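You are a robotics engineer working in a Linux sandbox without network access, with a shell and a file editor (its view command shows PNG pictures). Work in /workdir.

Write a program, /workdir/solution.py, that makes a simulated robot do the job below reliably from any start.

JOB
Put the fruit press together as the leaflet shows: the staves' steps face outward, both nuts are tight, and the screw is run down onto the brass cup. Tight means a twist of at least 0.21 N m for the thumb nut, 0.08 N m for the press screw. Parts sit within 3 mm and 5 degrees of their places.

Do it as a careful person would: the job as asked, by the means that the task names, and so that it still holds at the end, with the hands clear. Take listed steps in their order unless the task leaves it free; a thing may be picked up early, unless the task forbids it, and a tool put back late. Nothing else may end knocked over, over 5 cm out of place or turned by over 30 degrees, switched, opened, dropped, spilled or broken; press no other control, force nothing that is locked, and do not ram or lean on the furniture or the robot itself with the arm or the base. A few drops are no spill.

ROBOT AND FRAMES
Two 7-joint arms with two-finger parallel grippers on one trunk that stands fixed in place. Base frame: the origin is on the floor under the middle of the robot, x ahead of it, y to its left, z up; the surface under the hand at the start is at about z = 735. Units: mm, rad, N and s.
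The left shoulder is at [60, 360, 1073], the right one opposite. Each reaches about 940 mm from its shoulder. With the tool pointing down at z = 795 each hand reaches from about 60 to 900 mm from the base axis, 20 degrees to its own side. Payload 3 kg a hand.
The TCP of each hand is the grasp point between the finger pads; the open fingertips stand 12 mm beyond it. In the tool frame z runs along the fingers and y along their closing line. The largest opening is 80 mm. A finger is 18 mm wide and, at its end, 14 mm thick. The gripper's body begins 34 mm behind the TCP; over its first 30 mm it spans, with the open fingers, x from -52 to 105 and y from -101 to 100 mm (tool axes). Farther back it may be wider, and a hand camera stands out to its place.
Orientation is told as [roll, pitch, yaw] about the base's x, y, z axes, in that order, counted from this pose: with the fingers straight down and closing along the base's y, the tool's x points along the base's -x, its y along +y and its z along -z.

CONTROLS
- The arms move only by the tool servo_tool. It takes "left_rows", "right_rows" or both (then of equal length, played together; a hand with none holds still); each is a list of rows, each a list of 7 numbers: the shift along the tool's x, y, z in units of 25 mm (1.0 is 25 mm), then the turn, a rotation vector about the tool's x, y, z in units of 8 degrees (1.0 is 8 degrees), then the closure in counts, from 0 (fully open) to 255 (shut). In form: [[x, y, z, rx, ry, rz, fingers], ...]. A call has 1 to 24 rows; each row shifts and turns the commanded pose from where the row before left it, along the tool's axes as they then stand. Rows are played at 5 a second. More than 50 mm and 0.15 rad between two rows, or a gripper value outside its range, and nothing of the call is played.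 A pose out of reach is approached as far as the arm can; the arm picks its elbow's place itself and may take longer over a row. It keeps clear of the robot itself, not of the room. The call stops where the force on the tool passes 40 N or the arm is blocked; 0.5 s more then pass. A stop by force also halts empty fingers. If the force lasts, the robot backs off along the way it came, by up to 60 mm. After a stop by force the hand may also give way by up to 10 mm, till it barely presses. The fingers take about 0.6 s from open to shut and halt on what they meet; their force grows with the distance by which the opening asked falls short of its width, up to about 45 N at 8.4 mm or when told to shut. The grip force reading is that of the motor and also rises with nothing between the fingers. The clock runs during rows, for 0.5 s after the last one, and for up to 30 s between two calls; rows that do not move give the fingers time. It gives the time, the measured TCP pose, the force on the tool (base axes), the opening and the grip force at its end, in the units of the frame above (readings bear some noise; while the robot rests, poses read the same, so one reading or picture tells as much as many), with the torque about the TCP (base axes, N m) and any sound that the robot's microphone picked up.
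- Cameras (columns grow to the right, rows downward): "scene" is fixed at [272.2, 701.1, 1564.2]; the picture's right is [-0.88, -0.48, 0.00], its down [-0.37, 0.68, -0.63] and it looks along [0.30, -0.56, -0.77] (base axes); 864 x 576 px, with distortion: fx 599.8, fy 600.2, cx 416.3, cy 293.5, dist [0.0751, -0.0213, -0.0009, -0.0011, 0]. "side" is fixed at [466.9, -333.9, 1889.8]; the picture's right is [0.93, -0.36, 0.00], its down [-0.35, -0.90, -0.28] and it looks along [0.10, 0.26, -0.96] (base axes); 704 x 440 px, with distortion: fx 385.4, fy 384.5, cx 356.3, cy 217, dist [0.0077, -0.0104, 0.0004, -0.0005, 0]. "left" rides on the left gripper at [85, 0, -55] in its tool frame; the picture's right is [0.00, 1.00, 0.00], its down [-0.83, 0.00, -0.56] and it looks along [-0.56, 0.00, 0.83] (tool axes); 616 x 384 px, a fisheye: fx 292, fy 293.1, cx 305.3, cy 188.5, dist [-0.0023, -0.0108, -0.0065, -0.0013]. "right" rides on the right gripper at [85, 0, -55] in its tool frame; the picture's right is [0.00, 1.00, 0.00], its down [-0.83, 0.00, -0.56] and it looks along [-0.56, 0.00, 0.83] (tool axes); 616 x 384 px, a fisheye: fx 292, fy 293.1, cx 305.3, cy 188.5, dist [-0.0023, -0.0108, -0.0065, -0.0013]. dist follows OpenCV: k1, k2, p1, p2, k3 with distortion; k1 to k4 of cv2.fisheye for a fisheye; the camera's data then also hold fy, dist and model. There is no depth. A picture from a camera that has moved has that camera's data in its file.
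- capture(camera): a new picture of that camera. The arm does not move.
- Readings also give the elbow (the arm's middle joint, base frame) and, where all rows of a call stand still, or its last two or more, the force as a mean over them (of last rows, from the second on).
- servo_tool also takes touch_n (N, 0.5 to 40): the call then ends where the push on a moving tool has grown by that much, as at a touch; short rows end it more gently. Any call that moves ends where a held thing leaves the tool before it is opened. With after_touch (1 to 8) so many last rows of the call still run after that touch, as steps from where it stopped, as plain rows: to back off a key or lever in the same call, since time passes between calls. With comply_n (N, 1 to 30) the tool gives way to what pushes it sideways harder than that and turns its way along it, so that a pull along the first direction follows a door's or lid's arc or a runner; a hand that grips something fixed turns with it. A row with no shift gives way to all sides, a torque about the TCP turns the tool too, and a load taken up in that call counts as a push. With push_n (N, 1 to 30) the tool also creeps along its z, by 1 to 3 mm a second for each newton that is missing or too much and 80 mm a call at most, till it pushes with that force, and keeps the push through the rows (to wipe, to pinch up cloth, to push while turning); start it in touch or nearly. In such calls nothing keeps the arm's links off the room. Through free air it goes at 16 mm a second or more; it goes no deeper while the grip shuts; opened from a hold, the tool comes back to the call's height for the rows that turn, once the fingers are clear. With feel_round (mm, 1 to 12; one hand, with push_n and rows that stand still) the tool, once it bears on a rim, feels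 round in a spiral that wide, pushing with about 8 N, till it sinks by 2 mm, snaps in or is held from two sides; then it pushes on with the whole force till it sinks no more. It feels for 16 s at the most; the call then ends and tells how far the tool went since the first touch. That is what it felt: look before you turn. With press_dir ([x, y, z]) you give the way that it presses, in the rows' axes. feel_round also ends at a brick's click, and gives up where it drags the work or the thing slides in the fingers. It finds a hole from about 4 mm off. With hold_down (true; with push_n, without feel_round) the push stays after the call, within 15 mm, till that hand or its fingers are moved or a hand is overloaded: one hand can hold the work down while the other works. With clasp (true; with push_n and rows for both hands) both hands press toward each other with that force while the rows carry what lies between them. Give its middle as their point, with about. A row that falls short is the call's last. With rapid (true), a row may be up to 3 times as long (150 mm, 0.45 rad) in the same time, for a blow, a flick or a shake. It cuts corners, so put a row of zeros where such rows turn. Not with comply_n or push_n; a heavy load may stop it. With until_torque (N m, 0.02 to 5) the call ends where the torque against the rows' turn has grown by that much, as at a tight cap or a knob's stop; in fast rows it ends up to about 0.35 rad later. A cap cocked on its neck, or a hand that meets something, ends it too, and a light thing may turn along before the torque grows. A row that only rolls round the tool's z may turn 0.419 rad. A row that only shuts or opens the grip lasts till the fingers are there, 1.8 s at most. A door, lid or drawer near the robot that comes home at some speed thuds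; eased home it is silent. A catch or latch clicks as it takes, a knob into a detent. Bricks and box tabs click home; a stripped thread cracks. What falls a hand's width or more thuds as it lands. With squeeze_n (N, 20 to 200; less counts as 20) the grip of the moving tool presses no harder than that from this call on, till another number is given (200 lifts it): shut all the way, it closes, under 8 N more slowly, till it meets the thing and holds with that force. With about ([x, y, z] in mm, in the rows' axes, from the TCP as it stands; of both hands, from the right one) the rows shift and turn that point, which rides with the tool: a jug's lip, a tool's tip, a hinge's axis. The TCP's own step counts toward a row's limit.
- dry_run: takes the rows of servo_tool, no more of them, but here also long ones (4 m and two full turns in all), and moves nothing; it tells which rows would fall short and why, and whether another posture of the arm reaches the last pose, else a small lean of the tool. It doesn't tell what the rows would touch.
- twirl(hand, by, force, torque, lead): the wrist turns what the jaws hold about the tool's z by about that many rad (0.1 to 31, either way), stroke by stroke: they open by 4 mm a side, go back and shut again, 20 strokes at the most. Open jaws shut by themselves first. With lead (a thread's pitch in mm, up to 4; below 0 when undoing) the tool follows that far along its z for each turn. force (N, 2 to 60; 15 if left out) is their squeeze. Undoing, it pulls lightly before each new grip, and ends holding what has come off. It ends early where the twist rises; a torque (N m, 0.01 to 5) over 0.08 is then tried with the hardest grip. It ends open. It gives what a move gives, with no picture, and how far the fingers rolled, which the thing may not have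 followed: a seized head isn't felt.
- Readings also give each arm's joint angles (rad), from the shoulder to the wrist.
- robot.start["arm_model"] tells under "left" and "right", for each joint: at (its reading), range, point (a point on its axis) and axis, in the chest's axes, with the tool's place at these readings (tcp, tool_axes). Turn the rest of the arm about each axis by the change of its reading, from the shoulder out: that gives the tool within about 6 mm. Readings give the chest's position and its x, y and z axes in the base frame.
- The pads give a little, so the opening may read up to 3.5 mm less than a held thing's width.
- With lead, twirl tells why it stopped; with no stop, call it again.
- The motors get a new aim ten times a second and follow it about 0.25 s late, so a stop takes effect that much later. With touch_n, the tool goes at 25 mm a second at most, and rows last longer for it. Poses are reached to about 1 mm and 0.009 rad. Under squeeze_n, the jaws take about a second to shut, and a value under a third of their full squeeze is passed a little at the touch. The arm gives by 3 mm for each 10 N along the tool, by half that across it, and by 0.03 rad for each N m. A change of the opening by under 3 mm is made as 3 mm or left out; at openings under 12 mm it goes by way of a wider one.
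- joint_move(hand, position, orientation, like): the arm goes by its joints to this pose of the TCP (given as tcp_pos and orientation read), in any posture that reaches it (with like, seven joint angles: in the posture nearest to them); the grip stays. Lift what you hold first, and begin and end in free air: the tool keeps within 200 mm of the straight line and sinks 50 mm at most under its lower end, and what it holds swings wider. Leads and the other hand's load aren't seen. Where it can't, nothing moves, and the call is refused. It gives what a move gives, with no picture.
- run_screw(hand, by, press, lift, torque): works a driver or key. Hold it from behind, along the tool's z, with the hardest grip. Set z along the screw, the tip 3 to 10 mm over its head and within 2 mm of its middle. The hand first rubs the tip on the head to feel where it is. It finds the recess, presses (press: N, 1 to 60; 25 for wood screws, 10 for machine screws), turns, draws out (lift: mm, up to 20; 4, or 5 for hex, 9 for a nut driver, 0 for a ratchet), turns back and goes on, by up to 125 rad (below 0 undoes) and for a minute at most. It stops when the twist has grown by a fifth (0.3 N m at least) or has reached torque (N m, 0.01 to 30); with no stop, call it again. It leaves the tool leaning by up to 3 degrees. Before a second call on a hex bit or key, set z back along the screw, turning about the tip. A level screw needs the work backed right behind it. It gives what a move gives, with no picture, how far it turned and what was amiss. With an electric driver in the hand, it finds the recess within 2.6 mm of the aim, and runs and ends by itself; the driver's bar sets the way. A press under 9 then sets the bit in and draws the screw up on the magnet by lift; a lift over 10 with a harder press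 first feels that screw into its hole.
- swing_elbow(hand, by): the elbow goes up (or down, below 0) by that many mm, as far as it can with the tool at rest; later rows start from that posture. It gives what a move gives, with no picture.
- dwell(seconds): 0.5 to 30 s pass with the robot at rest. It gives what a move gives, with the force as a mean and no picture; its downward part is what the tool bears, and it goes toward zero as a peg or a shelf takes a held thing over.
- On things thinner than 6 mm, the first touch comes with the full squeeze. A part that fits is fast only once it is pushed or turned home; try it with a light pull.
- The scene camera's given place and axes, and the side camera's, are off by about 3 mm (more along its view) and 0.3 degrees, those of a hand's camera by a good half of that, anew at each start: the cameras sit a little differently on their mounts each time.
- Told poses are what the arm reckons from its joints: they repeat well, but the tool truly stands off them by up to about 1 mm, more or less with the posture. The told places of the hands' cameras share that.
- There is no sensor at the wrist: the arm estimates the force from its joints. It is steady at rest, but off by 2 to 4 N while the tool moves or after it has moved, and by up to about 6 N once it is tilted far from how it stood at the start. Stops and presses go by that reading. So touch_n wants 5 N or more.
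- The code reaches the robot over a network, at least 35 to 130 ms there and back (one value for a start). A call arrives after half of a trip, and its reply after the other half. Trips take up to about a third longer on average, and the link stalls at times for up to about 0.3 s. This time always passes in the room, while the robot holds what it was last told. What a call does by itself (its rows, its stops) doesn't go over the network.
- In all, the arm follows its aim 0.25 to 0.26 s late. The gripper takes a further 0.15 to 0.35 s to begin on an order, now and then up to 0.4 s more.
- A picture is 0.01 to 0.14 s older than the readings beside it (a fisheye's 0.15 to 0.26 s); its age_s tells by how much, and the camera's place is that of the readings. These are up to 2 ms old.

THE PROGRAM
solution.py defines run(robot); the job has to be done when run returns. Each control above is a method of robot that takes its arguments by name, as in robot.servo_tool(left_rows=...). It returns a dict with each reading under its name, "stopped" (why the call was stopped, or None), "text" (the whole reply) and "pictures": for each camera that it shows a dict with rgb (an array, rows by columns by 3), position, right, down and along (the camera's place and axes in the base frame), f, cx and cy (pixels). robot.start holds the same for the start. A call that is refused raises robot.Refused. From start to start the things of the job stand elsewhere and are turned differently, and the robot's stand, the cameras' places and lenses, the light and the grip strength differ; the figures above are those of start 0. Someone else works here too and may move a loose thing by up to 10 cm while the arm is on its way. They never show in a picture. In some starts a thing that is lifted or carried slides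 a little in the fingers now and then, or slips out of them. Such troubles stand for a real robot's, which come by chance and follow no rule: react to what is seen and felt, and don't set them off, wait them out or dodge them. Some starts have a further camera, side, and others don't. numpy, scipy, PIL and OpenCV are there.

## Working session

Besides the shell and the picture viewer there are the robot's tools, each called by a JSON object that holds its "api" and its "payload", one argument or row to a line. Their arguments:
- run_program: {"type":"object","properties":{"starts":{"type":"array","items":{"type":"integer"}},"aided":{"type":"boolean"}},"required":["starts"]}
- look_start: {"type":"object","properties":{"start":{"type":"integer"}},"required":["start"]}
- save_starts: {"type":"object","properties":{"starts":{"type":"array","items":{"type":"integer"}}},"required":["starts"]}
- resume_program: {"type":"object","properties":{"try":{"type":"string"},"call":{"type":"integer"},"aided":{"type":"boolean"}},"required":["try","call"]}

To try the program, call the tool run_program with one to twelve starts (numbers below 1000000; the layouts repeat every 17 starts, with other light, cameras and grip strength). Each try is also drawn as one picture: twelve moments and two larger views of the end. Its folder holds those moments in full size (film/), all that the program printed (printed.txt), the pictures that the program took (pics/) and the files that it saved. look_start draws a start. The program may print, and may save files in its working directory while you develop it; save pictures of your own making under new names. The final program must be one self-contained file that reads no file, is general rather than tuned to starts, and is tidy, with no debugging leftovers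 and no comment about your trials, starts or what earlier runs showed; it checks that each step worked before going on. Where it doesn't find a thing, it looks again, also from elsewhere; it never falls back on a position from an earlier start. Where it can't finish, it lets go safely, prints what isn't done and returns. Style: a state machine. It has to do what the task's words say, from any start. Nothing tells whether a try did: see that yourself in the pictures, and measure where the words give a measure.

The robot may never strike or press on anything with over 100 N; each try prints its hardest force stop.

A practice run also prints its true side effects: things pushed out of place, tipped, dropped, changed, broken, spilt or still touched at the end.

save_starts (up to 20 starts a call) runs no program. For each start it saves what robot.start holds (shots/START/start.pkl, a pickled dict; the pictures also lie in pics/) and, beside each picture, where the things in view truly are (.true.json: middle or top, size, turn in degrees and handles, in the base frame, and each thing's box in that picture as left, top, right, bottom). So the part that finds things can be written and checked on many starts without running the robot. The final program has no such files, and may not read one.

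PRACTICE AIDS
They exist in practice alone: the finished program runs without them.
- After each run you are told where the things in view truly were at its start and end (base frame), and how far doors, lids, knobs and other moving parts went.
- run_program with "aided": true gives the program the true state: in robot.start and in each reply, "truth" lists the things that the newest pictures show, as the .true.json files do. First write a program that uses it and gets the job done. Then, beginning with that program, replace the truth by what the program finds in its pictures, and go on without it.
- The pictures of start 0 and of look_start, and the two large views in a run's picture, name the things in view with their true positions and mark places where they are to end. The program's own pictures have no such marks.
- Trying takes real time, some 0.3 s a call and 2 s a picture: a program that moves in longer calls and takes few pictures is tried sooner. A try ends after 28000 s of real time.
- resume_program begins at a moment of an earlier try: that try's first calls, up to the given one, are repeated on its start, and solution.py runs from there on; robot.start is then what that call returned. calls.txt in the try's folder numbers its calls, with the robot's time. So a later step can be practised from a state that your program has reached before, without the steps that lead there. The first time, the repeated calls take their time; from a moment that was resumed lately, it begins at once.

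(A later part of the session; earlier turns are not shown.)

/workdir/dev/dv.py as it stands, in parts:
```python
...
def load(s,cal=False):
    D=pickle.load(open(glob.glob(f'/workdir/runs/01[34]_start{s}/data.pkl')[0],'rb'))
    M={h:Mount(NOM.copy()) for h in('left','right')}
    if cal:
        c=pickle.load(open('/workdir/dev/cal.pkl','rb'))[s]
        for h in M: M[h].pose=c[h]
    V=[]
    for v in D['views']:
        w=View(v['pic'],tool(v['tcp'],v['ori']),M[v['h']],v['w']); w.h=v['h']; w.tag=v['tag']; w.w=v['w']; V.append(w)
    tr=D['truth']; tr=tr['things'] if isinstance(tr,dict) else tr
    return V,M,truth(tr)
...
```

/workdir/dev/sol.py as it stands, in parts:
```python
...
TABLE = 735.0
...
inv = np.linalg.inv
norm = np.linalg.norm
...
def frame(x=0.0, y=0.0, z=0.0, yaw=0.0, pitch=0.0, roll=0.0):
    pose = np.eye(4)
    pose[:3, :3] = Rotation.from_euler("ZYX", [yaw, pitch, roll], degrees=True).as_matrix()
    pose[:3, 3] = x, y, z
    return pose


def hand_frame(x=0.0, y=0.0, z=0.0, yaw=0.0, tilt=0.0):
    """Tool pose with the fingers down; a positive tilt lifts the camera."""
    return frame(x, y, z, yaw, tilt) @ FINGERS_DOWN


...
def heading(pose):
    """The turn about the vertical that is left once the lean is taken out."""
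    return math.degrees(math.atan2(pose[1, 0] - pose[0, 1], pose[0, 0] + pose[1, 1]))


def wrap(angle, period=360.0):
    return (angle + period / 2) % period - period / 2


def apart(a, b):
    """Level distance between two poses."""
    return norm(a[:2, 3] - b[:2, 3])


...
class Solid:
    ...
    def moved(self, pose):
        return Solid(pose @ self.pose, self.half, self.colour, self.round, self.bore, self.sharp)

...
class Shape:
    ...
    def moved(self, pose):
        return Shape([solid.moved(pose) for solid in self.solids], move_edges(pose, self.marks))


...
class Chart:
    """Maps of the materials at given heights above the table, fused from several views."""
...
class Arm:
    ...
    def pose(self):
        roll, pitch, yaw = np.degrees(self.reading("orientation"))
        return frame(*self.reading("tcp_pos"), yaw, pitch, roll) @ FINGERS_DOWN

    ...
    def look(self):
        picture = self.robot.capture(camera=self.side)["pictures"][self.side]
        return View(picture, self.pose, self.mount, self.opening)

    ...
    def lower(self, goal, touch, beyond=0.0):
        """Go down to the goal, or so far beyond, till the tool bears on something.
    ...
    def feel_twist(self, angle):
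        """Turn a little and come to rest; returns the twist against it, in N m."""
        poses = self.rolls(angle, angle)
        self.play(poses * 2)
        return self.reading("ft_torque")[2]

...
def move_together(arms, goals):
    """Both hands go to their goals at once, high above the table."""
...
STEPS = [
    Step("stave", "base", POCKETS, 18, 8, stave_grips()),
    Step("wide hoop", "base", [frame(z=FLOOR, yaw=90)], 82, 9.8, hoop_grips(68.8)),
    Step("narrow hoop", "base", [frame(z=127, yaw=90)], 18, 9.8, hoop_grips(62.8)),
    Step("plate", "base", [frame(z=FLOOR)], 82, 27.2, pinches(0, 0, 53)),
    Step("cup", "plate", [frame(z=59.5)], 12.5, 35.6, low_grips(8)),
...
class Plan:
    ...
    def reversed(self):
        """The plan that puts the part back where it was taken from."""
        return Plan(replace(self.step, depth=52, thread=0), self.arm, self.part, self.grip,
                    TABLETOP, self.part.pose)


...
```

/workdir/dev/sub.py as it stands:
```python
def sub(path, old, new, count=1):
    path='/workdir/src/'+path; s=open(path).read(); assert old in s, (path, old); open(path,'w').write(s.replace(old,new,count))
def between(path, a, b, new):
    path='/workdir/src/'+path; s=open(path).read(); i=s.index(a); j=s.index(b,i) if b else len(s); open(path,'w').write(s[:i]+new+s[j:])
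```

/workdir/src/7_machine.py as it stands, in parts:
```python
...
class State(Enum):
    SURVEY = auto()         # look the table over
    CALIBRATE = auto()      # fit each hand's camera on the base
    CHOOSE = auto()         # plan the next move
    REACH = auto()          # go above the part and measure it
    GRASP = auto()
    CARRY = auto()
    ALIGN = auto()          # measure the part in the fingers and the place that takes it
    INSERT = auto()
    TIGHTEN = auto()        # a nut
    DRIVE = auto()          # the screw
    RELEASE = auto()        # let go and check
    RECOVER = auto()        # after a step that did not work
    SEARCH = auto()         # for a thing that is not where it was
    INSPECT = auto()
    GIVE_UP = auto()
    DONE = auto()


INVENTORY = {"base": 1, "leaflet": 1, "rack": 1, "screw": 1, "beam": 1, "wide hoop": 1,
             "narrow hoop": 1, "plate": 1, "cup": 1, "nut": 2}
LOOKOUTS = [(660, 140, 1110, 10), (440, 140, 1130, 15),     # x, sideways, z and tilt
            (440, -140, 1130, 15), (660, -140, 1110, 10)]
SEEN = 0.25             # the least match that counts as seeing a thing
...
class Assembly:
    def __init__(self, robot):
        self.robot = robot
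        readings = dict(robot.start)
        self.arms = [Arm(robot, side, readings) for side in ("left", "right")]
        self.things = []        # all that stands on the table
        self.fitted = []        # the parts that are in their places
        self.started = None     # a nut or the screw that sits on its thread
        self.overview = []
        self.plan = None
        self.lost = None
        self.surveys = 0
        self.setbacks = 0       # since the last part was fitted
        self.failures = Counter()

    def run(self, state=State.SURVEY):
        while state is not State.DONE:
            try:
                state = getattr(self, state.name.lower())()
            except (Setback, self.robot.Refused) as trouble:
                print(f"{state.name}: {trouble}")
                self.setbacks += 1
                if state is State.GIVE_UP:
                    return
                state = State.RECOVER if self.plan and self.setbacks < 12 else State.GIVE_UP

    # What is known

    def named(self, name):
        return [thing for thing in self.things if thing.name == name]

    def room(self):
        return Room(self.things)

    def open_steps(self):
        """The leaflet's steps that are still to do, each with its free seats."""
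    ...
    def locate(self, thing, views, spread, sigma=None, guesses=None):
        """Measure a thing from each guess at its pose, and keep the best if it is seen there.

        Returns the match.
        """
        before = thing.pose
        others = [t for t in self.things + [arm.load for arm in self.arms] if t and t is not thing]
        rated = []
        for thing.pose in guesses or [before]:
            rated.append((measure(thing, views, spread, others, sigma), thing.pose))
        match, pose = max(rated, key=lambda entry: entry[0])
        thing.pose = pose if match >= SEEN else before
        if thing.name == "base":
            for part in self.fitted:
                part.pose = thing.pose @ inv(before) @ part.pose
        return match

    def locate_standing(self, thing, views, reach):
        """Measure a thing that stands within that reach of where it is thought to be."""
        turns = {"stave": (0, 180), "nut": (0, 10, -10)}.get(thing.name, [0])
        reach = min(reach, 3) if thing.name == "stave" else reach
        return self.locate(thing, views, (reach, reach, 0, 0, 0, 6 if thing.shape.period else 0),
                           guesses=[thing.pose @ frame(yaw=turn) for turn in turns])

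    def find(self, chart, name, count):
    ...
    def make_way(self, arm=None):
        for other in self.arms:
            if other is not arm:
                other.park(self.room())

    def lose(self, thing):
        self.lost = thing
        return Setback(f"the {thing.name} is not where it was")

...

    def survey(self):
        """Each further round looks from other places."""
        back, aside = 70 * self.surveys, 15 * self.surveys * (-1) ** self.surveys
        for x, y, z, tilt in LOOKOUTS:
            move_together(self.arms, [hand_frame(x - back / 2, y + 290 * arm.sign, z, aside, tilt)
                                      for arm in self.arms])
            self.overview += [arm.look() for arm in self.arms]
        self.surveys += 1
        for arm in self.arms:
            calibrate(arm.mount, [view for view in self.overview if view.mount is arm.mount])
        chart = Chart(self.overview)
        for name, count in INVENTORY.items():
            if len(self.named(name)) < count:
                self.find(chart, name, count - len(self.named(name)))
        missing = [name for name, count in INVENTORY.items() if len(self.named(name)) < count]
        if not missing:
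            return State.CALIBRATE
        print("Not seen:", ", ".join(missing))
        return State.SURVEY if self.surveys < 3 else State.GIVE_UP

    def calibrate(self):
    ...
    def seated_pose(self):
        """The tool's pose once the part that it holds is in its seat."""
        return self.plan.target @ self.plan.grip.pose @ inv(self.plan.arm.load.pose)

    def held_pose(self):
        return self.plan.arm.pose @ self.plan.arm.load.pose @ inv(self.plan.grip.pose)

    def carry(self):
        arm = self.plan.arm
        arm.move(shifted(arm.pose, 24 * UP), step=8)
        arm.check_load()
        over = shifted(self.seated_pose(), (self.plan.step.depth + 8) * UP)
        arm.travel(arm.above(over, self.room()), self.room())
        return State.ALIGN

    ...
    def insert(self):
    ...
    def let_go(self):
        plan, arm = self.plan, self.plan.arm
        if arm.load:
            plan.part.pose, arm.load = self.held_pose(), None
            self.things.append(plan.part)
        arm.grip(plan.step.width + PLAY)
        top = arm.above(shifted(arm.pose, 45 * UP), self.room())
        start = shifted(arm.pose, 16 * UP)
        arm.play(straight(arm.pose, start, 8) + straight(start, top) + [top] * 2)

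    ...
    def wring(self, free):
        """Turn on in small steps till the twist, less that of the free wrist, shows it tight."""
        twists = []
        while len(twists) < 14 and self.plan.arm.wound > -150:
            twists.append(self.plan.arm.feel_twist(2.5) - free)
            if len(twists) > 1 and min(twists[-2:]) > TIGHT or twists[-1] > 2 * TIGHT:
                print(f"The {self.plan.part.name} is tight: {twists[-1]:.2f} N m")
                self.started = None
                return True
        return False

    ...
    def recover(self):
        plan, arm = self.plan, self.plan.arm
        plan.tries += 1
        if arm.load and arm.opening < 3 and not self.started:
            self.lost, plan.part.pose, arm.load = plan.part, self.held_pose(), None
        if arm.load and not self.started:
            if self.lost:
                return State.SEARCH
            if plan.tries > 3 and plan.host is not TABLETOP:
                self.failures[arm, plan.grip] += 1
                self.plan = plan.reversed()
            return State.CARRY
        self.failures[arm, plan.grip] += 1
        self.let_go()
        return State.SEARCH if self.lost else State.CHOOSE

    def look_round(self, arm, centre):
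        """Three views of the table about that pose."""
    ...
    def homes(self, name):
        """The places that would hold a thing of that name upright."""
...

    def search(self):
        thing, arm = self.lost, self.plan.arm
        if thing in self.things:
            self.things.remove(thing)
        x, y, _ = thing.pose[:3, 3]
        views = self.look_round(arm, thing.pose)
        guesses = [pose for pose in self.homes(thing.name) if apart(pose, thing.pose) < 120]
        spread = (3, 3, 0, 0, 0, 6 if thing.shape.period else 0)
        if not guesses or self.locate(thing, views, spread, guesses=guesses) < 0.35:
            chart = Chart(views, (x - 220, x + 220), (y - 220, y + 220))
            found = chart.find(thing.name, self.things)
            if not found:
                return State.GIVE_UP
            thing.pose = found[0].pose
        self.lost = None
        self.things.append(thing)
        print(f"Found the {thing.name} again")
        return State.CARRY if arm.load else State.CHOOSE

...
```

```bash
cd /workdir; sed -n 125,165p runs/020_start18/log.txt | cut -c1-220; grep -n "dry\|joint_move" runs/020_start*/log.txt | cut -c1-330 | head -20; grep -c . runs/020_start*/calls.txt; tail -3 runs/020_start27/calls.txt | cut -c1-200
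```

```text
  #81 t168 l 14  [400.6 560.5 1130.4 -0.2 -0.3 0.1] F[0.2 -0.1 -0.4] Tz -0.03 w 79.5  
  #82 t172 r 16  [508.6 -21.1 883.2 90.1 -0.1 -0.0] F[1.6 -0.5 -1.9] Tz -0.01 w 23.9  
    @83 stave m0.78 [0.2 1.1 0.0 0.0 0.0 -0.2] -> [506.2 -22.3 743.0 179.9]
GRASP after #84 cpu 63
  #85 t175 r 11 touch_n=8 [509.5 -22.5 838.5 90.0 -0.1 -0.0] F[0.7 -1.6 -0.8] Tz -0.06 w 23.9  
    @86 stave m0.69 [0.1 0.5 0.0 0.0 0.0 0.1] -> [506.1 -22.8 743.0 180.0]
  #87 t176 r 1  [509.5 -22.5 838.6 90.0 -0.1 -0.0] F[0.3 -1.7 -0.8] Tz -0.06 w 7.3  
CARRY after #87 cpu 63
  #88 t178 r 4  [509.5 -22.5 862.4 90.0 -0.1 -0.0] F[-0.2 -1.7 -1.6] Tz -0.29 w 7.1  
  #89 t181 r 12  [591.8 -157.9 996.9 52.3 0.1 0.2] F[-0.2 0.1 0.2] Tz -0.13 w 7.1  
ALIGN after #89 cpu 63
    @90 stave(held) m0.67 [-0.3 -0.1 2.0 1.0 0.6 0.3] -> [-0.3 -0.1 2.0 1.0 0.6 0.3]
    @90 base m0.87 [-0.1 0.7 -1.3 0.0 0.0 0.0] -> [633.8 -189.5 734.0 -91.5]
INSERT after #90 cpu 63
  #91 t186 r 22 touch_n=10 [591.0 -157.5 898.8 52.9 0.9 -0.7] F[0.5 -0.8 -1.3] Tz -0.12 w 7.1  
  #92 t187 r 11 touch_n=6 [591.4 -158.0 895.1 52.9 0.9 -0.6] F[1.6 -2.6 -0.7] Tz -0.14 w 7.1  stopped in row 4 (right hand): TOUCH
  #93 t188 r 10 touch_n=6 [592.2 -157.7 895.1 52.9 0.9 -0.6] F[0.8 -2.0 -0.4] Tz -0.07 w 7.1  stopped in row 4 (right hand): TOUCH
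  #94 t206 r 2 push_n=8 feel_round=3 [593.1 -154.5 893.4 53.2 1.2 -0.3] F[-0.3 -3.3 7.7] Tz -0.08 w 7.1  the right tool went since the first touch: [0.6, 2.8, -1.6]
  !!! the stave did not go in
RECOVER after #94 cpu 63
CARRY after #94 cpu 63
  #95 t207 r 4  [592.6 -154.7 913.8 52.3 1.2 -0.8] F[0.0 -1.7 -1.9] Tz -0.09 w 7.1  
  #96 t209 r 8  [591.5 -157.2 997.6 52.9 1.2 -0.3] F[-0.7 -1.6 -1.4] Tz -0.11 w 7.1  
ALIGN after #96 cpu 63
    @97 stave(held) m0.70 [-1.5 0.1 -0.2 0.2 -3.8 -0.0] -> [-1.9 0.0 1.9 1.2 -3.1 0.3]
    @97 base m0.87 [-0.1 -0.1 -0.3 0.0 0.0 0.0] -> [633.8 -189.4 733.6 -91.5]
INSERT after #97 cpu 63
  #98 t214 r 22 touch_n=10 [592.0 -158.2 897.9 52.9 1.1 3.2] F[1.7 -2.4 1.6] Tz -0.08 w 7.1  
  #99 t217 r 11 touch_n=6 [590.7 -158.5 876.1 52.9 1.0 2.7] F[-1.7 -0.1 -0.1] Tz 0.01 w 7.1  stopped in row 11 (right hand): TOUCH
RELEASE after #99 cpu 63
  #100 t218 r 1  [590.7 -158.5 876.1 52.7 1.0 2.7] F[-1.4 0.0 -0.3] Tz 0.02 w 24.2  
  #101 t220 r 5  [590.8 -158.4 921.4 52.7 1.0 2.7] F[-0.2 -2.4 -1.2] Tz -0.26 w 24.2  
    @102 stave m0.64 [0.5 -0.0 0.3 -0.1 -0.2 0.1] -> [589.7 -154.6 778.9 142.7]
CHOOSE after #102 cpu 63
===== stave right grip [-3.0 4.5 96.9 -90.0 -0.0 -10.0] 0 seat [-53 -17 45 -0 -0 -162]
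REACH after #102 cpu 64
  #103 t224 r 14  [509.7 26.2 883.9 89.8 0.0 -9.9] F[1.1 -0.2 -0.4] Tz 0.01 w 24.2  
    @104 stave m0.66 [-0.1 0.8 0.0 0.0 0.0 -0.2] -> [506.4 29.7 743.0 179.5]
GRASP after #105 cpu 64
  #106 t227 r 11 touch_n=8 [509.2 24.7 840.2 89.3 0.0 -9.9] F[1.6 -2.8 0.2] Tz 0.03 w 24.2  
    @107 stave m0.62 [0.3 0.4 0.0 0.0 0.0 0.0] -> [506.2 29.3 743.0 179.5]
runs/020_start18/log.txt:42:  #25 dry 5 ['every row is in reach']
runs/020_start18/log.txt:399:  #264 t534 l joint_move position=[400.0, 560.0, 1130.0] orientation=[0, 0, 0] like=[-0.5, -0.4, 0, 2.4, 0, 1.1, -0.5] [400.3 560.3 1130.3 -0.1 0.3 0.0] F[0.3 -1.0 0.4] Tz 0.19 w 25.8  
runs/020_start27/log.txt:11:  #19 t59 r joint_move position=[400.0, -560.0, 1130.0] orientation=[0, 0, 0] like=[-0.5, -0.4, 0, 2.4, 0, 1.1, -0.5] [399.7 -559.6 1130.3 0.1 0.0 0.0] F[0.8 1.7 -0.2] Tz 0.07 w 28.0  
runs/020_start27/log.txt:43:  #26 dry 5 ['every row is in reach']
runs/020_start27/log.txt:367:  #237 t492 l joint_move position=[400.0, 560.0, 1130.0] orientation=[0, 0, 0] like=[-0.5, -0.4, 0, 2.4, 0, 1.1, -0.5] [399.9 560.0 1130.1 0.1 -0.1 -0.1] F[-0.4 -0.6 0.4] Tz 0.01 w 51.5  
runs/020_start29/log.txt:42:  #25 dry 6 ['every row is in reach']
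runs/020_start18/calls.txt:458
runs/020_start27/calls.txt:411
runs/020_start29/calls.txt:401
409 1129.9 s servo_tool
410 1130.1 s capture
411 1135.2 s servo_tool
```

```bash
cd /workdir; grep -h "(held)" runs/020_start*/log.txt | cut -c1-120; cat dev/ev.py; cat dev/sub.py; cat dev/resume.py
```

```text
    @31 stave(held) m0.71 [-0.1 -0.0 0.4 -0.4 -0.0 -0.1] -> [-0.1 -0.0 0.4 -0.4 -0.0 -0.1]
    @45 stave(held) m0.81 [-0.2 -0.0 1.5 -0.9 -0.3 -0.3] -> [-0.2 -0.0 1.5 -0.9 -0.3 -0.3]
    @90 stave(held) m0.67 [-0.3 -0.1 2.0 1.0 0.6 0.3] -> [-0.3 -0.1 2.0 1.0 0.6 0.3]
    @97 stave(held) m0.70 [-1.5 0.1 -0.2 0.2 -3.8 -0.0] -> [-1.9 0.0 1.9 1.2 -3.1 0.3]
    @111 stave(held) m0.74 [-1.1 -0.1 1.4 0.4 -0.5 0.1] -> [-1.1 -0.1 1.4 0.4 -0.5 0.1]
    @125 stave(held) m0.72 [-0.3 -0.0 1.9 1.1 -0.5 0.4] -> [-0.3 -0.0 1.9 1.1 -0.5 0.4]
    @142 stave(held) m0.70 [-1.5 -0.1 0.8 0.3 -0.2 0.1] -> [-1.5 -0.1 0.8 0.3 -0.2 0.1]
    @158 stave(held) m0.69 [-1.2 -0.0 0.7 0.4 -0.2 0.3] -> [-1.2 -0.0 0.7 0.4 -0.2 0.3]
    @190 stave(held) m0.68 [0.9 -0.0 2.8 1.4 -0.6 -0.0] -> [0.9 -0.0 2.8 1.4 -0.6 -0.0]
    @206 stave(held) m0.73 [-0.9 -0.0 0.9 0.5 -0.1 0.3] -> [-0.9 -0.0 0.9 0.5 -0.1 0.3]
    @222 stave(held) m0.76 [-1.5 -0.1 0.7 0.4 -0.2 0.4] -> [-1.5 -0.1 0.7 0.4 -0.2 0.4]
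    @240 wide hoop(held) m0.57 [-0.7 -0.1 -0.2 -0.2 -0.4 -0.4] -> [-0.7 -0.1 -0.2 -0.2 -0.4 -0.4]
    @257 narrow hoop(held) m0.80 [-0.1 0.0 -0.4 -0.0 0.0 0.0] -> [-0.1 0.0 -0.4 -0.0 0.0 0.0]
    @273 plate(held) m0.53 [-0.1 0.3 0.1 0.2 0.3 0.0] -> [-0.1 0.3 0.1 0.2 0.3 0.0]
    @288 cup(held) m0.66 [1.0 -0.0 3.5 -0.1 1.2 0.0] -> [1.0 -0.0 3.5 -0.1 1.2 0.0]
    @305 beam(held) m0.64 [-1.7 -0.0 2.7 -0.0 2.5 -0.0] -> [-1.7 -0.0 2.7 -0.0 2.5 -0.0]
    @319 nut(held) m0.64 [-0.5 -0.1 0.4 -0.5 -0.1 -0.0] -> [-0.5 -0.1 0.4 -0.5 -0.1 -0.0]
    @354 nut(held) m0.53 [-0.4 -0.0 0.1 0.1 0.1 -0.0] -> [-0.4 -0.0 0.1 0.1 0.1 -0.0]
    @381 screw(held) m0.56 [-0.9 -0.1 1.5 -0.4 -0.1 0.0] -> [-0.9 -0.1 1.5 -0.4 -0.1 0.0]
    @32 stave(held) m0.78 [-1.3 -0.0 -0.2 -0.3 -0.3 -0.3] -> [-1.3 -0.0 -0.2 -0.3 -0.3 -0.3]
    @46 stave(held) m0.75 [-0.9 -0.0 0.2 -0.1 0.1 0.0] -> [-0.9 -0.0 0.2 -0.1 0.1 0.0]
    @60 stave(held) m0.74 [-0.2 0.0 0.9 -0.8 0.2 -0.0] -> [-0.2 0.0 0.9 -0.8 0.2 -0.0]
    @75 stave(held) m0.74 [-0.6 -0.1 -0.3 0.6 -0.1 0.3] -> [-0.6 -0.1 -0.3 0.6 -0.1 0.3]
    @89 stave(held) m0.64 [0.3 0.0 0.4 -0.5 -0.1 -0.3] -> [0.3 0.0 0.4 -0.5 -0.1 -0.3]
    @106 stave(held) m0.65 [-0.9 0.0 -0.0 0.5 -0.1 0.2] -> [-0.9 0.0 -0.0 0.5 -0.1 0.2]
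    @120 stave(held) m0.72 [-0.0 -0.0 0.6 -0.3 -0.2 -0.5] -> [-0.0 -0.0 0.6 -0.3 -0.2 -0.5]
    @135 stave(held) m0.75 [-0.3 -0.0 0.1 -0.3 -0.4 -0.1] -> [-0.3 -0.0 0.1 -0.3 -0.4 -0.1]
    @150 stave(held) m0.60 [-0.3 0.0 0.1 0.6 0.4 0.1] -> [-0.3 0.0 0.1 0.6 0.4 0.1]
    @166 stave(held) m0.77 [0.1 -0.0 -0.0 -0.4 -0.1 -0.2] -> [0.1 -0.0 -0.0 -0.4 -0.1 -0.2]
    @182 wide hoop(held) m0.52 [0.8 -0.0 -0.9 0.2 0.1 0.5] -> [0.8 -0.0 -0.9 0.2 0.1 0.5]
    @199 narrow hoop(held) m0.58 [-0.4 0.0 0.6 0.0 0.4 0.1] -> [-0.4 0.0 0.6 0.0 0.4 0.1]
    @213 plate(held) m0.62 [0.2 0.1 -1.5 0.2 0.3 0.0] -> [0.2 0.1 -1.5 0.2 0.3 0.0]
    @230 cup(held) m0.60 [0.0 0.1 0.7 -0.1 0.8 -0.0] -> [0.0 0.1 0.7 -0.1 0.8 -0.0]
    @246 beam(held) m0.76 [-0.6 -0.1 0.0 -0.0 -0.1 0.0] -> [-0.6 -0.1 0.0 -0.0 -0.1 0.0]
    @260 nut(held) m0.62 [0.3 -0.0 -0.1 0.1 0.4 0.1] -> [0.3 -0.0 -0.1 0.1 0.4 0.1]
    @293 nut(held) m0.68 [0.2 -0.0 0.0 0.0 0.2 -0.0] -> [0.2 -0.0 0.0 0.0 0.2 -0.0]
    @330 screw(held) m0.63 [0.5 0.0 0.5 0.4 -0.4 -0.1] -> [0.5 0.0 0.5 0.4 -0.4 -0.1]
    @31 stave(held) m0.73 [0.5 -0.0 -0.8 -0.6 -0.1 -0.2] -> [0.5 -0.0 -0.8 -0.6 -0.1 -0.2]
    @45 stave(held) m0.84 [0.5 -0.1 -0.1 -0.6 0.2 -0.3] -> [0.5 -0.1 -0.1 -0.6 0.2 -0.3]
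    @59 stave(held) m0.78 [-0.0 -0.1 -0.6 -0.3 0.1 0.1] -> [-0.0 -0.1 -0.6 -0.3 0.1 0.1]
    @74 stave(held) m0.83 [-0.3 0.0 0.2 0.3 -0.2 0.1] -> [-0.3 0.0 0.2 0.3 -0.2 0.1]
    @103 stave(held) m0.80 [-0.4 0.1 -0.4 0.4 -0.2 -0.1] -> [-0.4 0.1 -0.4 0.4 -0.2 -0.1]
    @118 stave(held) m0.80 [-1.7 0.0 0.3 0.3 -0.2 -0.1] -> [-1.7 0.0 0.3 0.3 -0.2 -0.1]
    @132 stave(held) m0.67 [-0.5 -0.0 0.3 0.4 -0.2 -0.2] -> [-0.5 -0.0 0.3 0.4 -0.2 -0.2]
    @147 stave(held) m0.77 [-0.9 -0.0 0.4 0.5 -0.0 -0.1] -> [-0.9 -0.0 0.4 0.5 -0.0 -0.1]
    @162 stave(held) m0.83 [-0.4 0.1 0.4 0.5 0.1 0.3] -> [-0.4 0.1 0.4 0.5 0.1 0.3]
    @177 stave(held) m0.76 [0.8 -0.1 0.7 -0.3 0.1 0.0] -> [0.8 -0.1 0.7 -0.3 0.1 0.0]
    @193 wide hoop(held) m0.58 [0.2 -0.1 -1.0 -0.1 -0.1 -0.5] -> [0.2 -0.1 -1.0 -0.1 -0.1 -0.5]
    @209 narrow hoop(held) m0.84 [1.5 0.1 -1.7 -0.5 0.1 -0.1] -> [1.5 0.1 -1.7 -0.5 0.1 -0.1]
    @224 plate(held) m0.64 [-0.2 -0.4 -0.2 -0.5 0.2 0.0] -> [-0.2 -0.4 -0.2 -0.5 0.2 0.0]
    @239 cup(held) m0.84 [0.4 -0.1 -0.2 0.0 0.9 -0.0] -> [0.4 -0.1 -0.2 0.0 0.9 -0.0]
    @253 beam(held) m0.28 [-1.0 0.0 -1.3 0.2 1.6 -0.1] -> [-1.0 0.0 -1.3 0.2 1.6 -0.1]
    @253 beam(held) m0.74 [-0.4 -0.1 3.6 -0.4 7.1 0.3] -> [-1.2 -0.1 2.3 -0.2 8.7 0.2]
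    @256 beam(held) m0.79 [-0.1 -0.0 0.3 -0.1 1.0 0.0] -> [-1.3 -0.1 2.6 -0.3 9.7 0.2]
    @270 nut(held) m0.91 [0.2 -0.0 0.5 0.2 0.1 0.2] -> [0.2 -0.0 0.5 0.2 0.1 0.2]
    @301 nut(held) m0.85 [0.1 -0.0 -0.2 0.0 0.2 -0.0] -> [0.1 -0.0 -0.2 0.0 0.2 -0.0]
    @325 screw(held) m0.55 [1.1 0.1 -0.7 -0.9 0.2 0.1] -> [1.1 0.1 -0.7 -0.9 0.2 0.1]
from dv import *
import sys, os
class Run:
    def __init__(s,name):
        s.dir=glob.glob(f'/workdir/runs/{name}*')[0] if '_' in name else None
        if os.path.isdir(f'/workdir/runs/{name}'): s.dir=f'/workdir/runs/{name}'
        s.D=pickle.load(open(s.dir+'/events.pkl','rb')); s.events=s.D['events']
        pics=[f for f in sorted(glob.glob(s.dir+'/pics/*.png'),key=lambda f:int(f.split('/')[-1].split('_')[0])) if '/000_' not in f]
        looks=s.D.get('looks')
        if looks is None:
            caps=[int(l.split()[0]) for l in open(s.dir+'/calls.txt') if 'capture' in l]; s.pic=dict(zip(caps,pics)); s.looks={}
        else:
            s.looks={l['n']:l for l in looks}; s.pic=dict(zip([l['n'] for l in looks],pics[-len(looks):]))
    def view(s,n,e=None):
        e=s.looks.get(n) or e; f=s.pic[n]
        d=json.load(open(f.replace('.png','.json'))); d['rgb']=cv2.imread(f)[:,:,::-1].copy()
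        return View(d,e['pose'],Mount(s.D['mounts'][e['side']].copy()),e['w'])
    def case(s,e,which='after'):
        v=s.view(e['n'][0],e)
        mk=lambda name,pose,held:Thing(name,SHAPES[name].moved(inv(e['grip'])) if held else SHAPES[name],pose,held)
        t=mk(e['name'],e[which],e['held']); others=[mk(n,p,False) for n,p in e['things']]
        if e['load'] and not e['held']: others.append(mk(*e['load'],True))
        return v,t,others
    def at(s,n,name=None): return [e for e in s.events if e['n'][0]==n and name in(None,e['name'])]
if __name__=='__main__':
    R=Run(sys.argv[1]); ims=[]
    for a in sys.argv[2:]:
        n,*o=a.split(':'); o=o+['']*3
        if o[0]=='raw':
            im=cv2.imread(R.pic[int(n)]); ims.append(cv2.resize(im[:,116:500],(500,500))); continue
        e=R.at(int(n))[int(o[0] or 0)]; v,t,others=R.case(e,'before' if o[1]=='b' else 'after')
        ims.append(show(v,[t],others,size=500,gain=1.6)); cv2.putText(ims[-1],f"{n} {t.name} {e['m']:.2f}",(5,18),0,.6,(255,255,255),2)
    c=min(3,len(ims)); ims+=[ims[0]*0]*(-len(ims)%c)
    cv2.imwrite('/workdir/out/a.png',np.vstack([np.hstack(ims[i:i+c]) for i in range(0,len(ims),c)]))
def checkpoint(blob):
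    import io,zlib
    d={'shape'+k:v for k,v in SHAPES.items()}; d.update({k:v for k,v in vars(sol).items() if isinstance(v,type)})
    for s in STEPS:
        d['step'+s.name]=s; d.update({'grip%s%d'%(s.name,i):g for i,g in enumerate(s.grips)})
    class U(pickle.Unpickler):
        def persistent_load(self,k): return d.get(k)
    A=Assembly.__new__(Assembly); A.__dict__.update(U(io.BytesIO(zlib.decompress(blob))).load()); return A
def sub(path, old, new, count=1):
    path='/workdir/src/'+path; s=open(path).read(); assert old in s, (path, old); open(path,'w').write(s.replace(old,new,count))
def between(path, a, b, new):
    path='/workdir/src/'+path; s=open(path).read(); i=s.index(a); j=s.index(b,i) if b else len(s); open(path,'w').write(s[:i]+new+s[j:])
import sys,pickle,base64,subprocess
run,n=sys.argv[1],int(sys.argv[2])
C=[c for c in pickle.load(open(f'/workdir/runs/{run}/events.pkl','rb'))['checks'] if c[0]<=n and (len(sys.argv)<4 or c[1]==sys.argv[3])][-1]
subprocess.run('./build.sh 1 dev/dbg.py',shell=True,cwd='/workdir')
open('/workdir/solution.py','a').write(f"\n_RESUME=({C[0]},{C[1]!r},{base64.b64encode(C[2])!r})\n")
if len(sys.argv)>4: open('/workdir/solution.py','a').write(open(sys.argv[4]).read())
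print('resume',run,'call',C[0],C[1],len(C[2]))
```

```bash
cd /workdir; sed -n '/===== nut/,/===== screw/p' runs/020_start29/log.txt | cut -c1-250 | head -60; for r in 18 29; do tail -22 runs/020_start$r/log.txt | cut -c1-150; done
```

```text
===== nut right grip [0.0 0.0 14.0 0.0 0.0 0.0] 0 seat [-98 0 190 0 0 180]
REACH after #261 cpu 83
  #262 t514 r 15  [463.0 -281.8 794.3 12.8 -0.1 0.1] F[0.4 -0.2 -0.1] Tz 0.09 w 45.8  
    @263 nut m0.85 [-0.2 -0.0 0.0 0.0 0.0 2.8] -> [462.7 -282.0 735.0 15.6]
GRASP after #264 cpu 83
  #265 t518 r 12 touch_n=8 [462.9 -281.7 749.8 15.6 0.1 -0.1] F[0.2 -0.6 1.4] Tz 0.18 w 45.8  
    @266 nut m0.71 [0.6 0.0 0.0 0.0 0.0 -0.3] -> [463.3 -281.8 735.0 15.3]
  #267 t519 r 1  [462.9 -281.7 749.7 15.6 0.1 -0.1] F[0.3 -0.6 1.4] Tz 0.18 w 30.9  
CARRY after #267 cpu 83
  #268 t521 r 4  [463.1 -282.3 773.8 15.6 0.1 -0.1] F[0.8 -0.6 0.6] Tz -0.05 w 30.9  
  #269 t526 r 22  [747.7 -189.7 971.4 -11.2 -0.1 -0.2] F[0.2 -0.9 -0.2] Tz 0.0 w 30.9  
ALIGN after #269 cpu 83
    @270 nut(held) m0.91 [0.2 -0.0 0.5 0.2 0.1 0.2] -> [0.2 -0.0 0.5 0.2 0.1 0.2]
    @270 base m0.82 [0.6 -0.7 -0.1 0.0 0.0 0.4] -> [651.6 -170.0 735.1 168.9]
INSERT after #270 cpu 83
  #271 t528 r 5 touch_n=10 [747.6 -189.5 957.9 -11.2 0.1 0.3] F[0.0 -0.7 1.0] Tz 0.05 w 30.9  
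  #272 t530 r 7 touch_n=6 [748.1 -188.6 947.2 -11.2 0.2 -0.3] F[0.8 -0.5 0.9] Tz 0.15 w 30.9  stopped in row 7 (right hand): TOUCH
TIGHTEN after #272 cpu 83
  #273 t595 r twirl by=31 lead=1.25 torque=0.3 [748.2 -187.5 943.6 -101.8 0.2 -0.4] F[-0.1 -0.4 -0.1] Tz 0.15 w 48.3  fingers rolled: 17.279|strokes: 7
  #274 t660 r twirl by=31 lead=1.25 torque=0.3 [747.9 -188.1 940.7 -92.6 -0.6 -0.3] F[0.3 -0.9 0.6] Tz 0.13 w 48.3  fingers rolled: 15.533|strokes: 6
  #275 t706 r twirl by=31 lead=1.25 torque=0.3 [748.2 -188.4 939.5 7.4 0.1 0.8] F[0.0 -0.3 1.1] Tz 0.0 w 47.9  fingers rolled: 4.992|strokes: 5|stopped: the twist at the wrist rose to the torque asked for
  #276 t707 r 2  [748.2 -188.6 939.5 4.8 0.1 0.8] F[0.6 -1.0 0.8] Tz 0.07 w 47.9  
  #277 t708 r 2  [748.3 -188.7 939.5 2.5 -0.0 0.8] F[0.7 -1.9 0.5] Tz 0.05 w 47.9  
  #278 t709 r 2  [748.3 -188.8 939.5 -0.1 0.1 0.8] F[1.0 -1.2 -0.3] Tz 0.1 w 47.9  
  #279 t710 r 2  [748.2 -188.5 939.5 -2.8 0.1 0.8] F[-0.8 -1.0 0.8] Tz 0.16 w 47.9  
  #280 t711 r 1  [748.2 -188.5 939.5 -2.8 0.1 0.7] F[0.5 -1.3 0.6] Tz 0.17 w 30.9  
  #281 t712 r 2  [748.2 -188.5 939.5 -4.5 -0.0 0.7] F[0.8 -0.6 -0.3] Tz 0.36 w 30.9  
  #282 t713 r 2  [748.2 -188.5 939.5 -7.1 -0.0 0.7] F[0.4 0.5 0.3] Tz 0.28 w 30.7  
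  #283 t714 r 2  [748.2 -188.5 939.5 -10.0 0.0 0.7] F[-0.1 0.5 0.5] Tz 0.14 w 30.4  
  #284 t715 r 2  [748.2 -188.5 939.5 -12.7 0.0 0.7] F[-0.6 -1.8 0.7] Tz 0.0 w 30.2  
  #285 t716 r 2  [748.2 -188.5 939.5 -15.1 -0.2 0.8] F[-0.1 -0.6 0.4] Tz -0.04 w 29.8  
  #286 t716 r 2  [748.2 -188.5 939.5 -16.8 -0.1 0.9] F[0.2 -1.8 -0.9] Tz 0.29 w 29.8  
  #287 t718 r 2  [748.1 -188.5 939.5 -19.4 -0.1 0.5] F[2.0 0.3 0.8] Tz 0.35 w 29.8  
  #288 t718 r 2  [748.1 -188.5 939.5 -21.7 -0.1 0.6] F[-2.2 -1.5 0.6] Tz 0.41 w 29.8  
  #289 t720 r 2  [748.2 -188.5 939.5 -24.6 -0.3 0.7] F[2.3 0.2 0.3] Tz 0.42 w 29.8  
RELEASE after #289 cpu 83
  #290 t721 r 1  [748.2 -188.5 939.5 -25.1 -0.3 0.7] F[0.2 -0.7 0.2] Tz 0.12 w 46.8  
  #291 t722 r 5  [747.9 -188.8 984.6 -25.1 -0.3 0.7] F[-0.2 -0.3 0.9] Tz 0.07 w 46.8  
    @292 nut m0.70 [-0.1 -0.2 0.3 0.3 -0.7 14.8] -> [747.6 -188.7 925.4 -9.9]
CHOOSE after #292 cpu 84
===== nut right grip [0.0 0.0 14.0 0.0 0.0 0.0] 0 seat [98 0 190 0 0 180]
REACH after #292 cpu 84
  #293 t727 r 17  [485.3 -387.5 794.1 20.3 -0.1 -0.1] F[1.2 -1.2 -0.1] Tz 0.09 w 46.8  
    @294 nut m0.83 [-0.2 -0.0 0.0 0.0 0.0 0.6] -> [485.2 -387.8 735.0 20.9]
GRASP after #295 cpu 84
  #296 t730 r 12 touch_n=8 [485.6 -388.5 749.1 20.7 -0.1 -0.1] F[0.6 -0.8 0.0] Tz 0.14 w 46.8  
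    @297 nut m0.67 [0.3 -0.1 0.0 0.0 0.0 -0.1] -> [485.5 -387.8 735.0 20.8]
  #298 t732 r 1  [485.5 -388.5 749.1 20.7 -0.1 -0.1] F[0.6 -0.8 0.0] Tz 0.14 w 30.9  
CARRY after #298 cpu 85
  #299 t734 r 4  [485.4 -388.5 773.3 20.7 -0.1 -0.1] F[-0.3 -0.9 0.2] Tz 0.04 w 30.9  
  #300 t738 r 17  [555.2 -150.6 970.7 -10.7 -0.1 0.4] F[1.1 -0.7 0.6] Tz 0.04 w 30.9  
ALIGN after #300 cpu 85
    @301 nut(held) m0.85 [0.1 -0.0 -0.2 0.0 0.2 -0.0] -> [0.1 -0.0 -0.2 0.0 0.2 -0.0]
    @301 base m0.80 [0.1 0.0 -0.1 0.0 0.0 -0.1] -> [651.5 -170.0 735.0 168.8]
INSERT after #301 cpu 85
  #302 t739 r 5 touch_n=10 [556.0 -150.7 957.1 -11.2 0.2 -0.3] F[-0.7 -0.4 0.5] Tz 0.2 w 30.9  
  #303 t741 r 7 touch_n=6 [555.4 -151.1 946.6 -11.3 0.1 -0.3] F[0.5 0.2 0.5] Tz 0.19 w 30.9  stopped in row 7 (right hand): TOUCH
TIGHTEN after #303 cpu 85
  #304 t806 r twirl by=31 lead=1.25 torque=0.3 [555.3 -151.0 943.4 -71.4 -0.2 -0.6] F[0.7 -1.3 0.3] Tz 0.07 w 48.1  fingers rolled: 16.755|strokes: 6
  #305 t870 r twirl by=31 lead=1.25 torque=0.3 [555.3 -151.1 939.8 -71.5 -0.6 -0.5] F[0.3 0.4 0.1] Tz 0.09 w 48.3  fingers rolled: 15.708|strokes: 6
  #440 t1162 r 22 push_n=4 until_torque=0.25 [632.7 -189.6 989.3 -27.8 -0.1 0.1] F[-3.4 2.1 3.0] Tz -0.11 w 23.1  
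  #441 t1163 r 1  [632.8 -189.7 989.4 -27.9 -0.1 0.1] F[-0.7 -2.2 -0.7] Tz -0.13 w 33.0  
  #442 t1164 r 2  [634.0 -192.1 1011.3 -27.9 -0.1 0.1] F[1.7 -0.9 -0.9] Tz -0.12 w 33.0  
  #443 t1166 r 9  [633.5 -191.6 1011.1 152.4 -0.3 -0.1] F[2.0 -1.6 0.2] Tz -0.11 w 33.0  
  #444 t1168 r 7 touch_n=8 [634.2 -191.8 988.8 151.6 0.3 -0.3] F[0.3 0.8 -0.5] Tz -0.12 w 33.0  
  #445 t1170 r 1  [634.7 -190.7 988.7 151.7 0.3 -0.2] F[3.3 2.8 -0.1] Tz 0.01 w 23.1  
  #446 t1174 r 24 push_n=4 until_torque=0.25 [633.3 -191.6 987.9 76.3 0.2 0.1] F[2.3 0.9 0.4] Tz -0.12 w 23.2  stopped in row 21 (right hand): the tor
  #447 t1175 r 2  [633.3 -191.5 987.9 74.9 0.2 0.1] F[1.5 -0.8 0.4] Tz 0.09 w 23.2  
  #448 t1176 r 2  [633.3 -191.5 987.9 72.4 0.2 0.1] F[-0.4 -1.0 -1.9] Tz 0.19 w 23.2  
  #449 t1177 r 2  [633.2 -191.4 987.9 69.6 0.2 0.0] F[0.8 1.1 -0.3] Tz 0.19 w 23.2  
  #450 t1178 r 2  [633.2 -191.4 987.9 67.3 0.1 0.0] F[0.6 0.8 -2.6] Tz 0.26 w 23.2  
  #451 t1179 r 2  [633.1 -191.3 987.9 64.3 0.1 -0.0] F[-0.1 -1.6 -0.4] Tz 0.15 w 23.2  
  #452 t1180 r 2  [633.0 -191.6 987.9 62.2 0.1 0.1] F[-1.8 -0.9 -0.7] Tz 0.19 w 23.1  
  #453 t1181 r 2  [633.0 -191.3 987.9 59.9 0.2 0.1] F[-2.0 -1.0 0.0] Tz 0.27 w 23.1  
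  #454 t1182 r 2  [632.9 -191.5 987.9 57.4 0.2 0.1] F[-5.0 -2.2 0.8] Tz 0.3 w 23.2  
RELEASE after #454 cpu 84
  #455 t1184 r 1  [632.9 -191.6 987.9 57.4 0.2 0.1] F[0.2 -2.0 0.0] Tz -0.08 w 39.2  
  #456 t1185 r 5  [633.6 -191.2 1033.2 56.8 0.2 0.1] F[-1.6 -1.3 -0.9] Tz -0.26 w 39.2  
    @457 screw m0.64 [-0.4 -0.1 -0.0 -0.1 0.4 30.4] -> [632.3 -190.4 874.4 87.7]
CHOOSE after #457 cpu 85
INSPECT after #457 cpu 85
  #458 t1188 r 12  [398.1 -559.7 1130.8 -0.2 -0.1 0.0] F[3.0 -1.8 0.4] Tz -0.09 w 39.2  
  #383 t1059 r 22 push_n=4 until_torque=0.25 [651.7 -170.1 988.5 -25.9 -0.0 0.1] F[-0.6 -2.0 3.5] Tz 0.21 w 23.3  
  #384 t1060 r 1  [651.8 -170.1 987.4 -25.9 -0.1 0.1] F[0.4 -0.9 -1.1] Tz 0.22 w 33.4  
  #385 t1061 r 2  [652.4 -170.6 1011.3 -25.9 0.0 0.0] F[0.6 0.3 0.2] Tz 0.06 w 33.4  
  #386 t1064 r 9  [652.1 -170.6 1010.9 155.0 -0.2 -0.2] F[1.2 -0.9 1.1] Tz 0.08 w 33.4  
  #387 t1066 r 7 touch_n=8 [652.0 -169.6 989.3 153.3 -0.1 0.2] F[0.3 0.5 0.4] Tz 0.13 w 33.4  
  #388 t1067 r 1  [651.9 -170.0 989.2 153.3 -0.0 0.2] F[-0.3 -2.4 0.9] Tz 0.11 w 23.1  
  #389 t1073 r 24 push_n=4 until_torque=0.25 [652.0 -170.2 988.1 57.5 0.1 -0.1] F[-0.9 -2.1 5.4] Tz 0.07 w 23.1  
  #390 t1078 r 21 push_n=4 until_torque=0.25 [652.2 -170.2 987.6 -9.8 -0.1 -0.0] F[0.8 -1.1 0.1] Tz 0.04 w 23.1  stopped in row 18 (right hand): the t
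  #391 t1079 r 2  [652.2 -170.2 987.6 -11.6 -0.1 -0.0] F[0.3 -0.8 0.5] Tz 0.2 w 23.1  
  #392 t1080 r 2  [652.2 -170.3 987.6 -14.4 -0.1 0.0] F[-0.6 -0.5 0.9] Tz 0.25 w 23.1  
  #393 t1080 r 2  [652.3 -170.3 987.6 -16.6 -0.1 -0.0] F[0.6 0.0 -1.5] Tz 0.32 w 23.1  
  #394 t1082 r 2  [652.3 -170.3 987.6 -19.1 -0.1 -0.0] F[-0.6 -0.5 0.6] Tz 0.43 w 23.1  
  #395 t1082 r 2  [652.4 -170.3 987.6 -21.6 0.0 -0.1] F[0.6 -0.9 0.6] Tz 0.33 w 23.1  
  #396 t1083 r 2  [652.0 -170.2 987.6 -24.0 -0.1 0.0] F[0.3 0.0 0.0] Tz 0.48 w 23.1  
  #397 t1084 r 2  [652.1 -170.2 987.6 -26.4 -0.1 -0.1] F[0.1 -1.6 0.8] Tz 0.54 w 23.1  
RELEASE after #397 cpu 86
  #398 t1086 r 1  [652.1 -170.2 987.7 -26.9 -0.1 -0.1] F[0.2 -1.4 0.6] Tz 0.17 w 39.1  
  #399 t1087 r 5  [651.8 -170.4 1033.2 -26.9 -0.1 -0.1] F[-0.5 0.3 0.8] Tz 0.03 w 39.1  
    @400 screw m0.61 [0.5 -0.8 -0.8 -0.0 -0.1 14.4] -> [651.8 -168.9 875.6 -12.1]
CHOOSE after #400 cpu 87
INSPECT after #400 cpu 87
  #401 t1091 r 13  [399.9 -559.7 1129.6 -0.1 -0.1 0.1] F[-0.4 -0.6 0.4] Tz 0.15 w 39.1  
```

```bash
cd /workdir; cp -r src dev/src_020; cat > /tmp/e.py <<'EOF'
import sys; sys.path.insert(0,'/workdir/dev')
from sub import *
F='7_machine.py'
sub(F,'''    INSPECT = auto()
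    GIVE_UP = auto()
''','''    INSPECT = auto()        # the finished press
    SET_DOWN = auto()       # what is still held when the job can't be finished
    GIVE_UP = auto()
''')
sub(F,'''        self.surveys = 0
''','''        self.scans = 0
        self.searches = 0       # for the thing that is lost
''')
between(F,'    def run(self, state=State.SURVEY):','    # What is known','''    def run(self, state=State.SURVEY):
        while state is not State.DONE:
            try:
                state = getattr(self, state.name.lower())()
            except (Setback, self.robot.Refused) as trouble:
                print(f"{state.name}: {trouble}")
                self.setbacks += 1
                retry = State.RECOVER if self.plan else State.SURVEY
                state = LAST_RESORTS.get(state, retry if self.setbacks < 12 else State.SET_DOWN)

''')
sub(F,'''INVENTORY = {''','''LAST_RESORTS = {State.INSPECT: State.DONE, State.SET_DOWN: State.GIVE_UP, State.GIVE_UP: State.DONE}
INVENTORY = {''')
sub(F,'''        if thing.name == "base":
            for part in self.fitted:
                part.pose = thing.pose @ inv(before) @ part.pose
        return match
''','''        self.take_along(thing, before)
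        return match

    def take_along(self, thing, before):
        """What stands in the base or the rack moves as that has moved."""
        for part in self.things:
            in_rack = part.name == "stave" and before[2, 3] + 5 < part.pose[2, 3] < TABLE + 20
            if part in self.fitted if thing.name == "base" else thing.name == "rack" and in_rack:
                part.pose = thing.pose @ inv(before) @ part.pose
''')
between(F,'    def survey(self):','        for arm in self.arms:\n            calibrate(','''    def scan(self):
        """Views of the whole table; each further round is taken from other places."""
        stage = self.scans % 3
        self.scans += 1
        back, aside = 35 * stage, 15 * stage * (-1) ** stage
        views = []
        for x, y, z, tilt in LOOKOUTS:
            move_together(self.arms, [hand_frame(x - back, y + 290 * arm.sign, z, aside, tilt)
                                      for arm in self.arms])
            views += [arm.look() for arm in self.arms]
        return views

    def survey(self):
        self.overview += self.scan()
''')
sub(F,'self.surveys < 3','self.scans < 3')
sub(F,'''    def lose(self, thing):
        self.lost = thing
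''','''    def lose(self, thing):
        self.lost, self.searches = thing, 0
''')
sub(F,'''            self.lost, plan.part.pose, arm.load = plan.part, self.held_pose(), None
''','''            plan.part.pose, arm.load = self.held_pose(), None
            self.lose(plan.part)
''')
sub(F,'''        while len(twists) < 14 and self.plan.arm.wound > -150:
            twists.append(self.plan.arm.feel_twist(2.5) - free)
''','''        while len(twists) < 24 and self.plan.arm.wound > -150:
            twists.append(self.plan.arm.feel_twist(1.6) - free)
''')
between(F,'    def search(self):',None,'''    def spot(self, thing, views, region):
        """Find the thing in its homes or on the table; returns whether it was found."""
        before = thing.pose
        guesses = [pose for pose in self.homes(thing.name) if apart(pose, before) < 120]
        spread = (3, 3, 0, 0, 0, 6 if thing.shape.period else 0)
        if guesses and self.locate(thing, views, spread, guesses=guesses) > 0.35:
            return True
        others = [t for t in self.things if t is not thing and apart(t.pose, before) > 110
                  or thing.name not in ("base", "rack", "screw")]
        for found in Chart(views, *region).find(thing.name, others):
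            turn = wrap(heading(found.pose) - heading(before), thing.shape.period or 360)
            thing.pose = frame(*found.pose[:3, 3], heading(before) + turn)
            self.take_along(thing, before)
            return True
        thing.pose = before
        return False

    def search(self):
        """Round the place where the thing was, and then over the whole table."""
        thing, arm = self.lost, self.plan.arm
        if thing in self.things:
            self.things.remove(thing)
        x, y, _ = thing.pose[:3, 3]
        self.searches += 1
        if self.searches == 1:
            views, region = self.look_round(arm, thing.pose), ((x - 220, x + 220), (y - 220, y + 220))
        else:
            self.make_way()
            views, region = self.scan(), ()
        if not self.spot(thing, views, region):
            print(f"The {thing.name} is not seen")
            return State.SEARCH if self.searches < 3 else State.SET_DOWN
        self.lost = None
        self.things.append(thing)
        print(f"Found the {thing.name} again")
        return State.CARRY if arm.load else State.CHOOSE

    # The end

    def inspect(self):
        base, = self.named("base")
        arm = self.plan.arm
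        views = self.look_round(arm, base.pose)
        self.make_way()
        self.locate_standing(base, views, 3)
        amiss = []
        for part in self.fitted:
            before = part.pose
            match = self.locate(part, views, (3, 3, 3, 0, 0, 0))
            if match >= SEEN and norm((part.pose - before)[:3, 3]) > 3:
                amiss.append(part.name)
        print("Out of place: " + ", ".join(amiss) if amiss else "The press is put together")
        return State.DONE

    def set_down(self):
        if self.plan and self.plan.arm.load and not self.started:
            self.plan = self.plan.reversed()
            self.carry()
            self.plan.arm.lower(self.seated_pose(), touch=6)
        return State.GIVE_UP

    def give_up(self):
        left = [step.name for step in (self.open_steps() if self.named("base") else STEPS)]
        print("Not done:", ", ".join(left))
        if self.plan:
            self.let_go()
        self.make_way()
        return State.DONE


def run(robot):
    Assembly(robot).run()
''')
EOF
python3 /tmp/e.py; grep -n "GIVE_UP" src/7_machine.py
```

```text
19:    GIVE_UP = auto()
23:LAST_RESORTS = {State.INSPECT: State.DONE, State.SET_DOWN: State.GIVE_UP, State.GIVE_UP: State.DONE}
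155:        return State.SURVEY if self.scans < 3 else State.GIVE_UP
191:            return State.GIVE_UP
463:        return State.GIVE_UP
```

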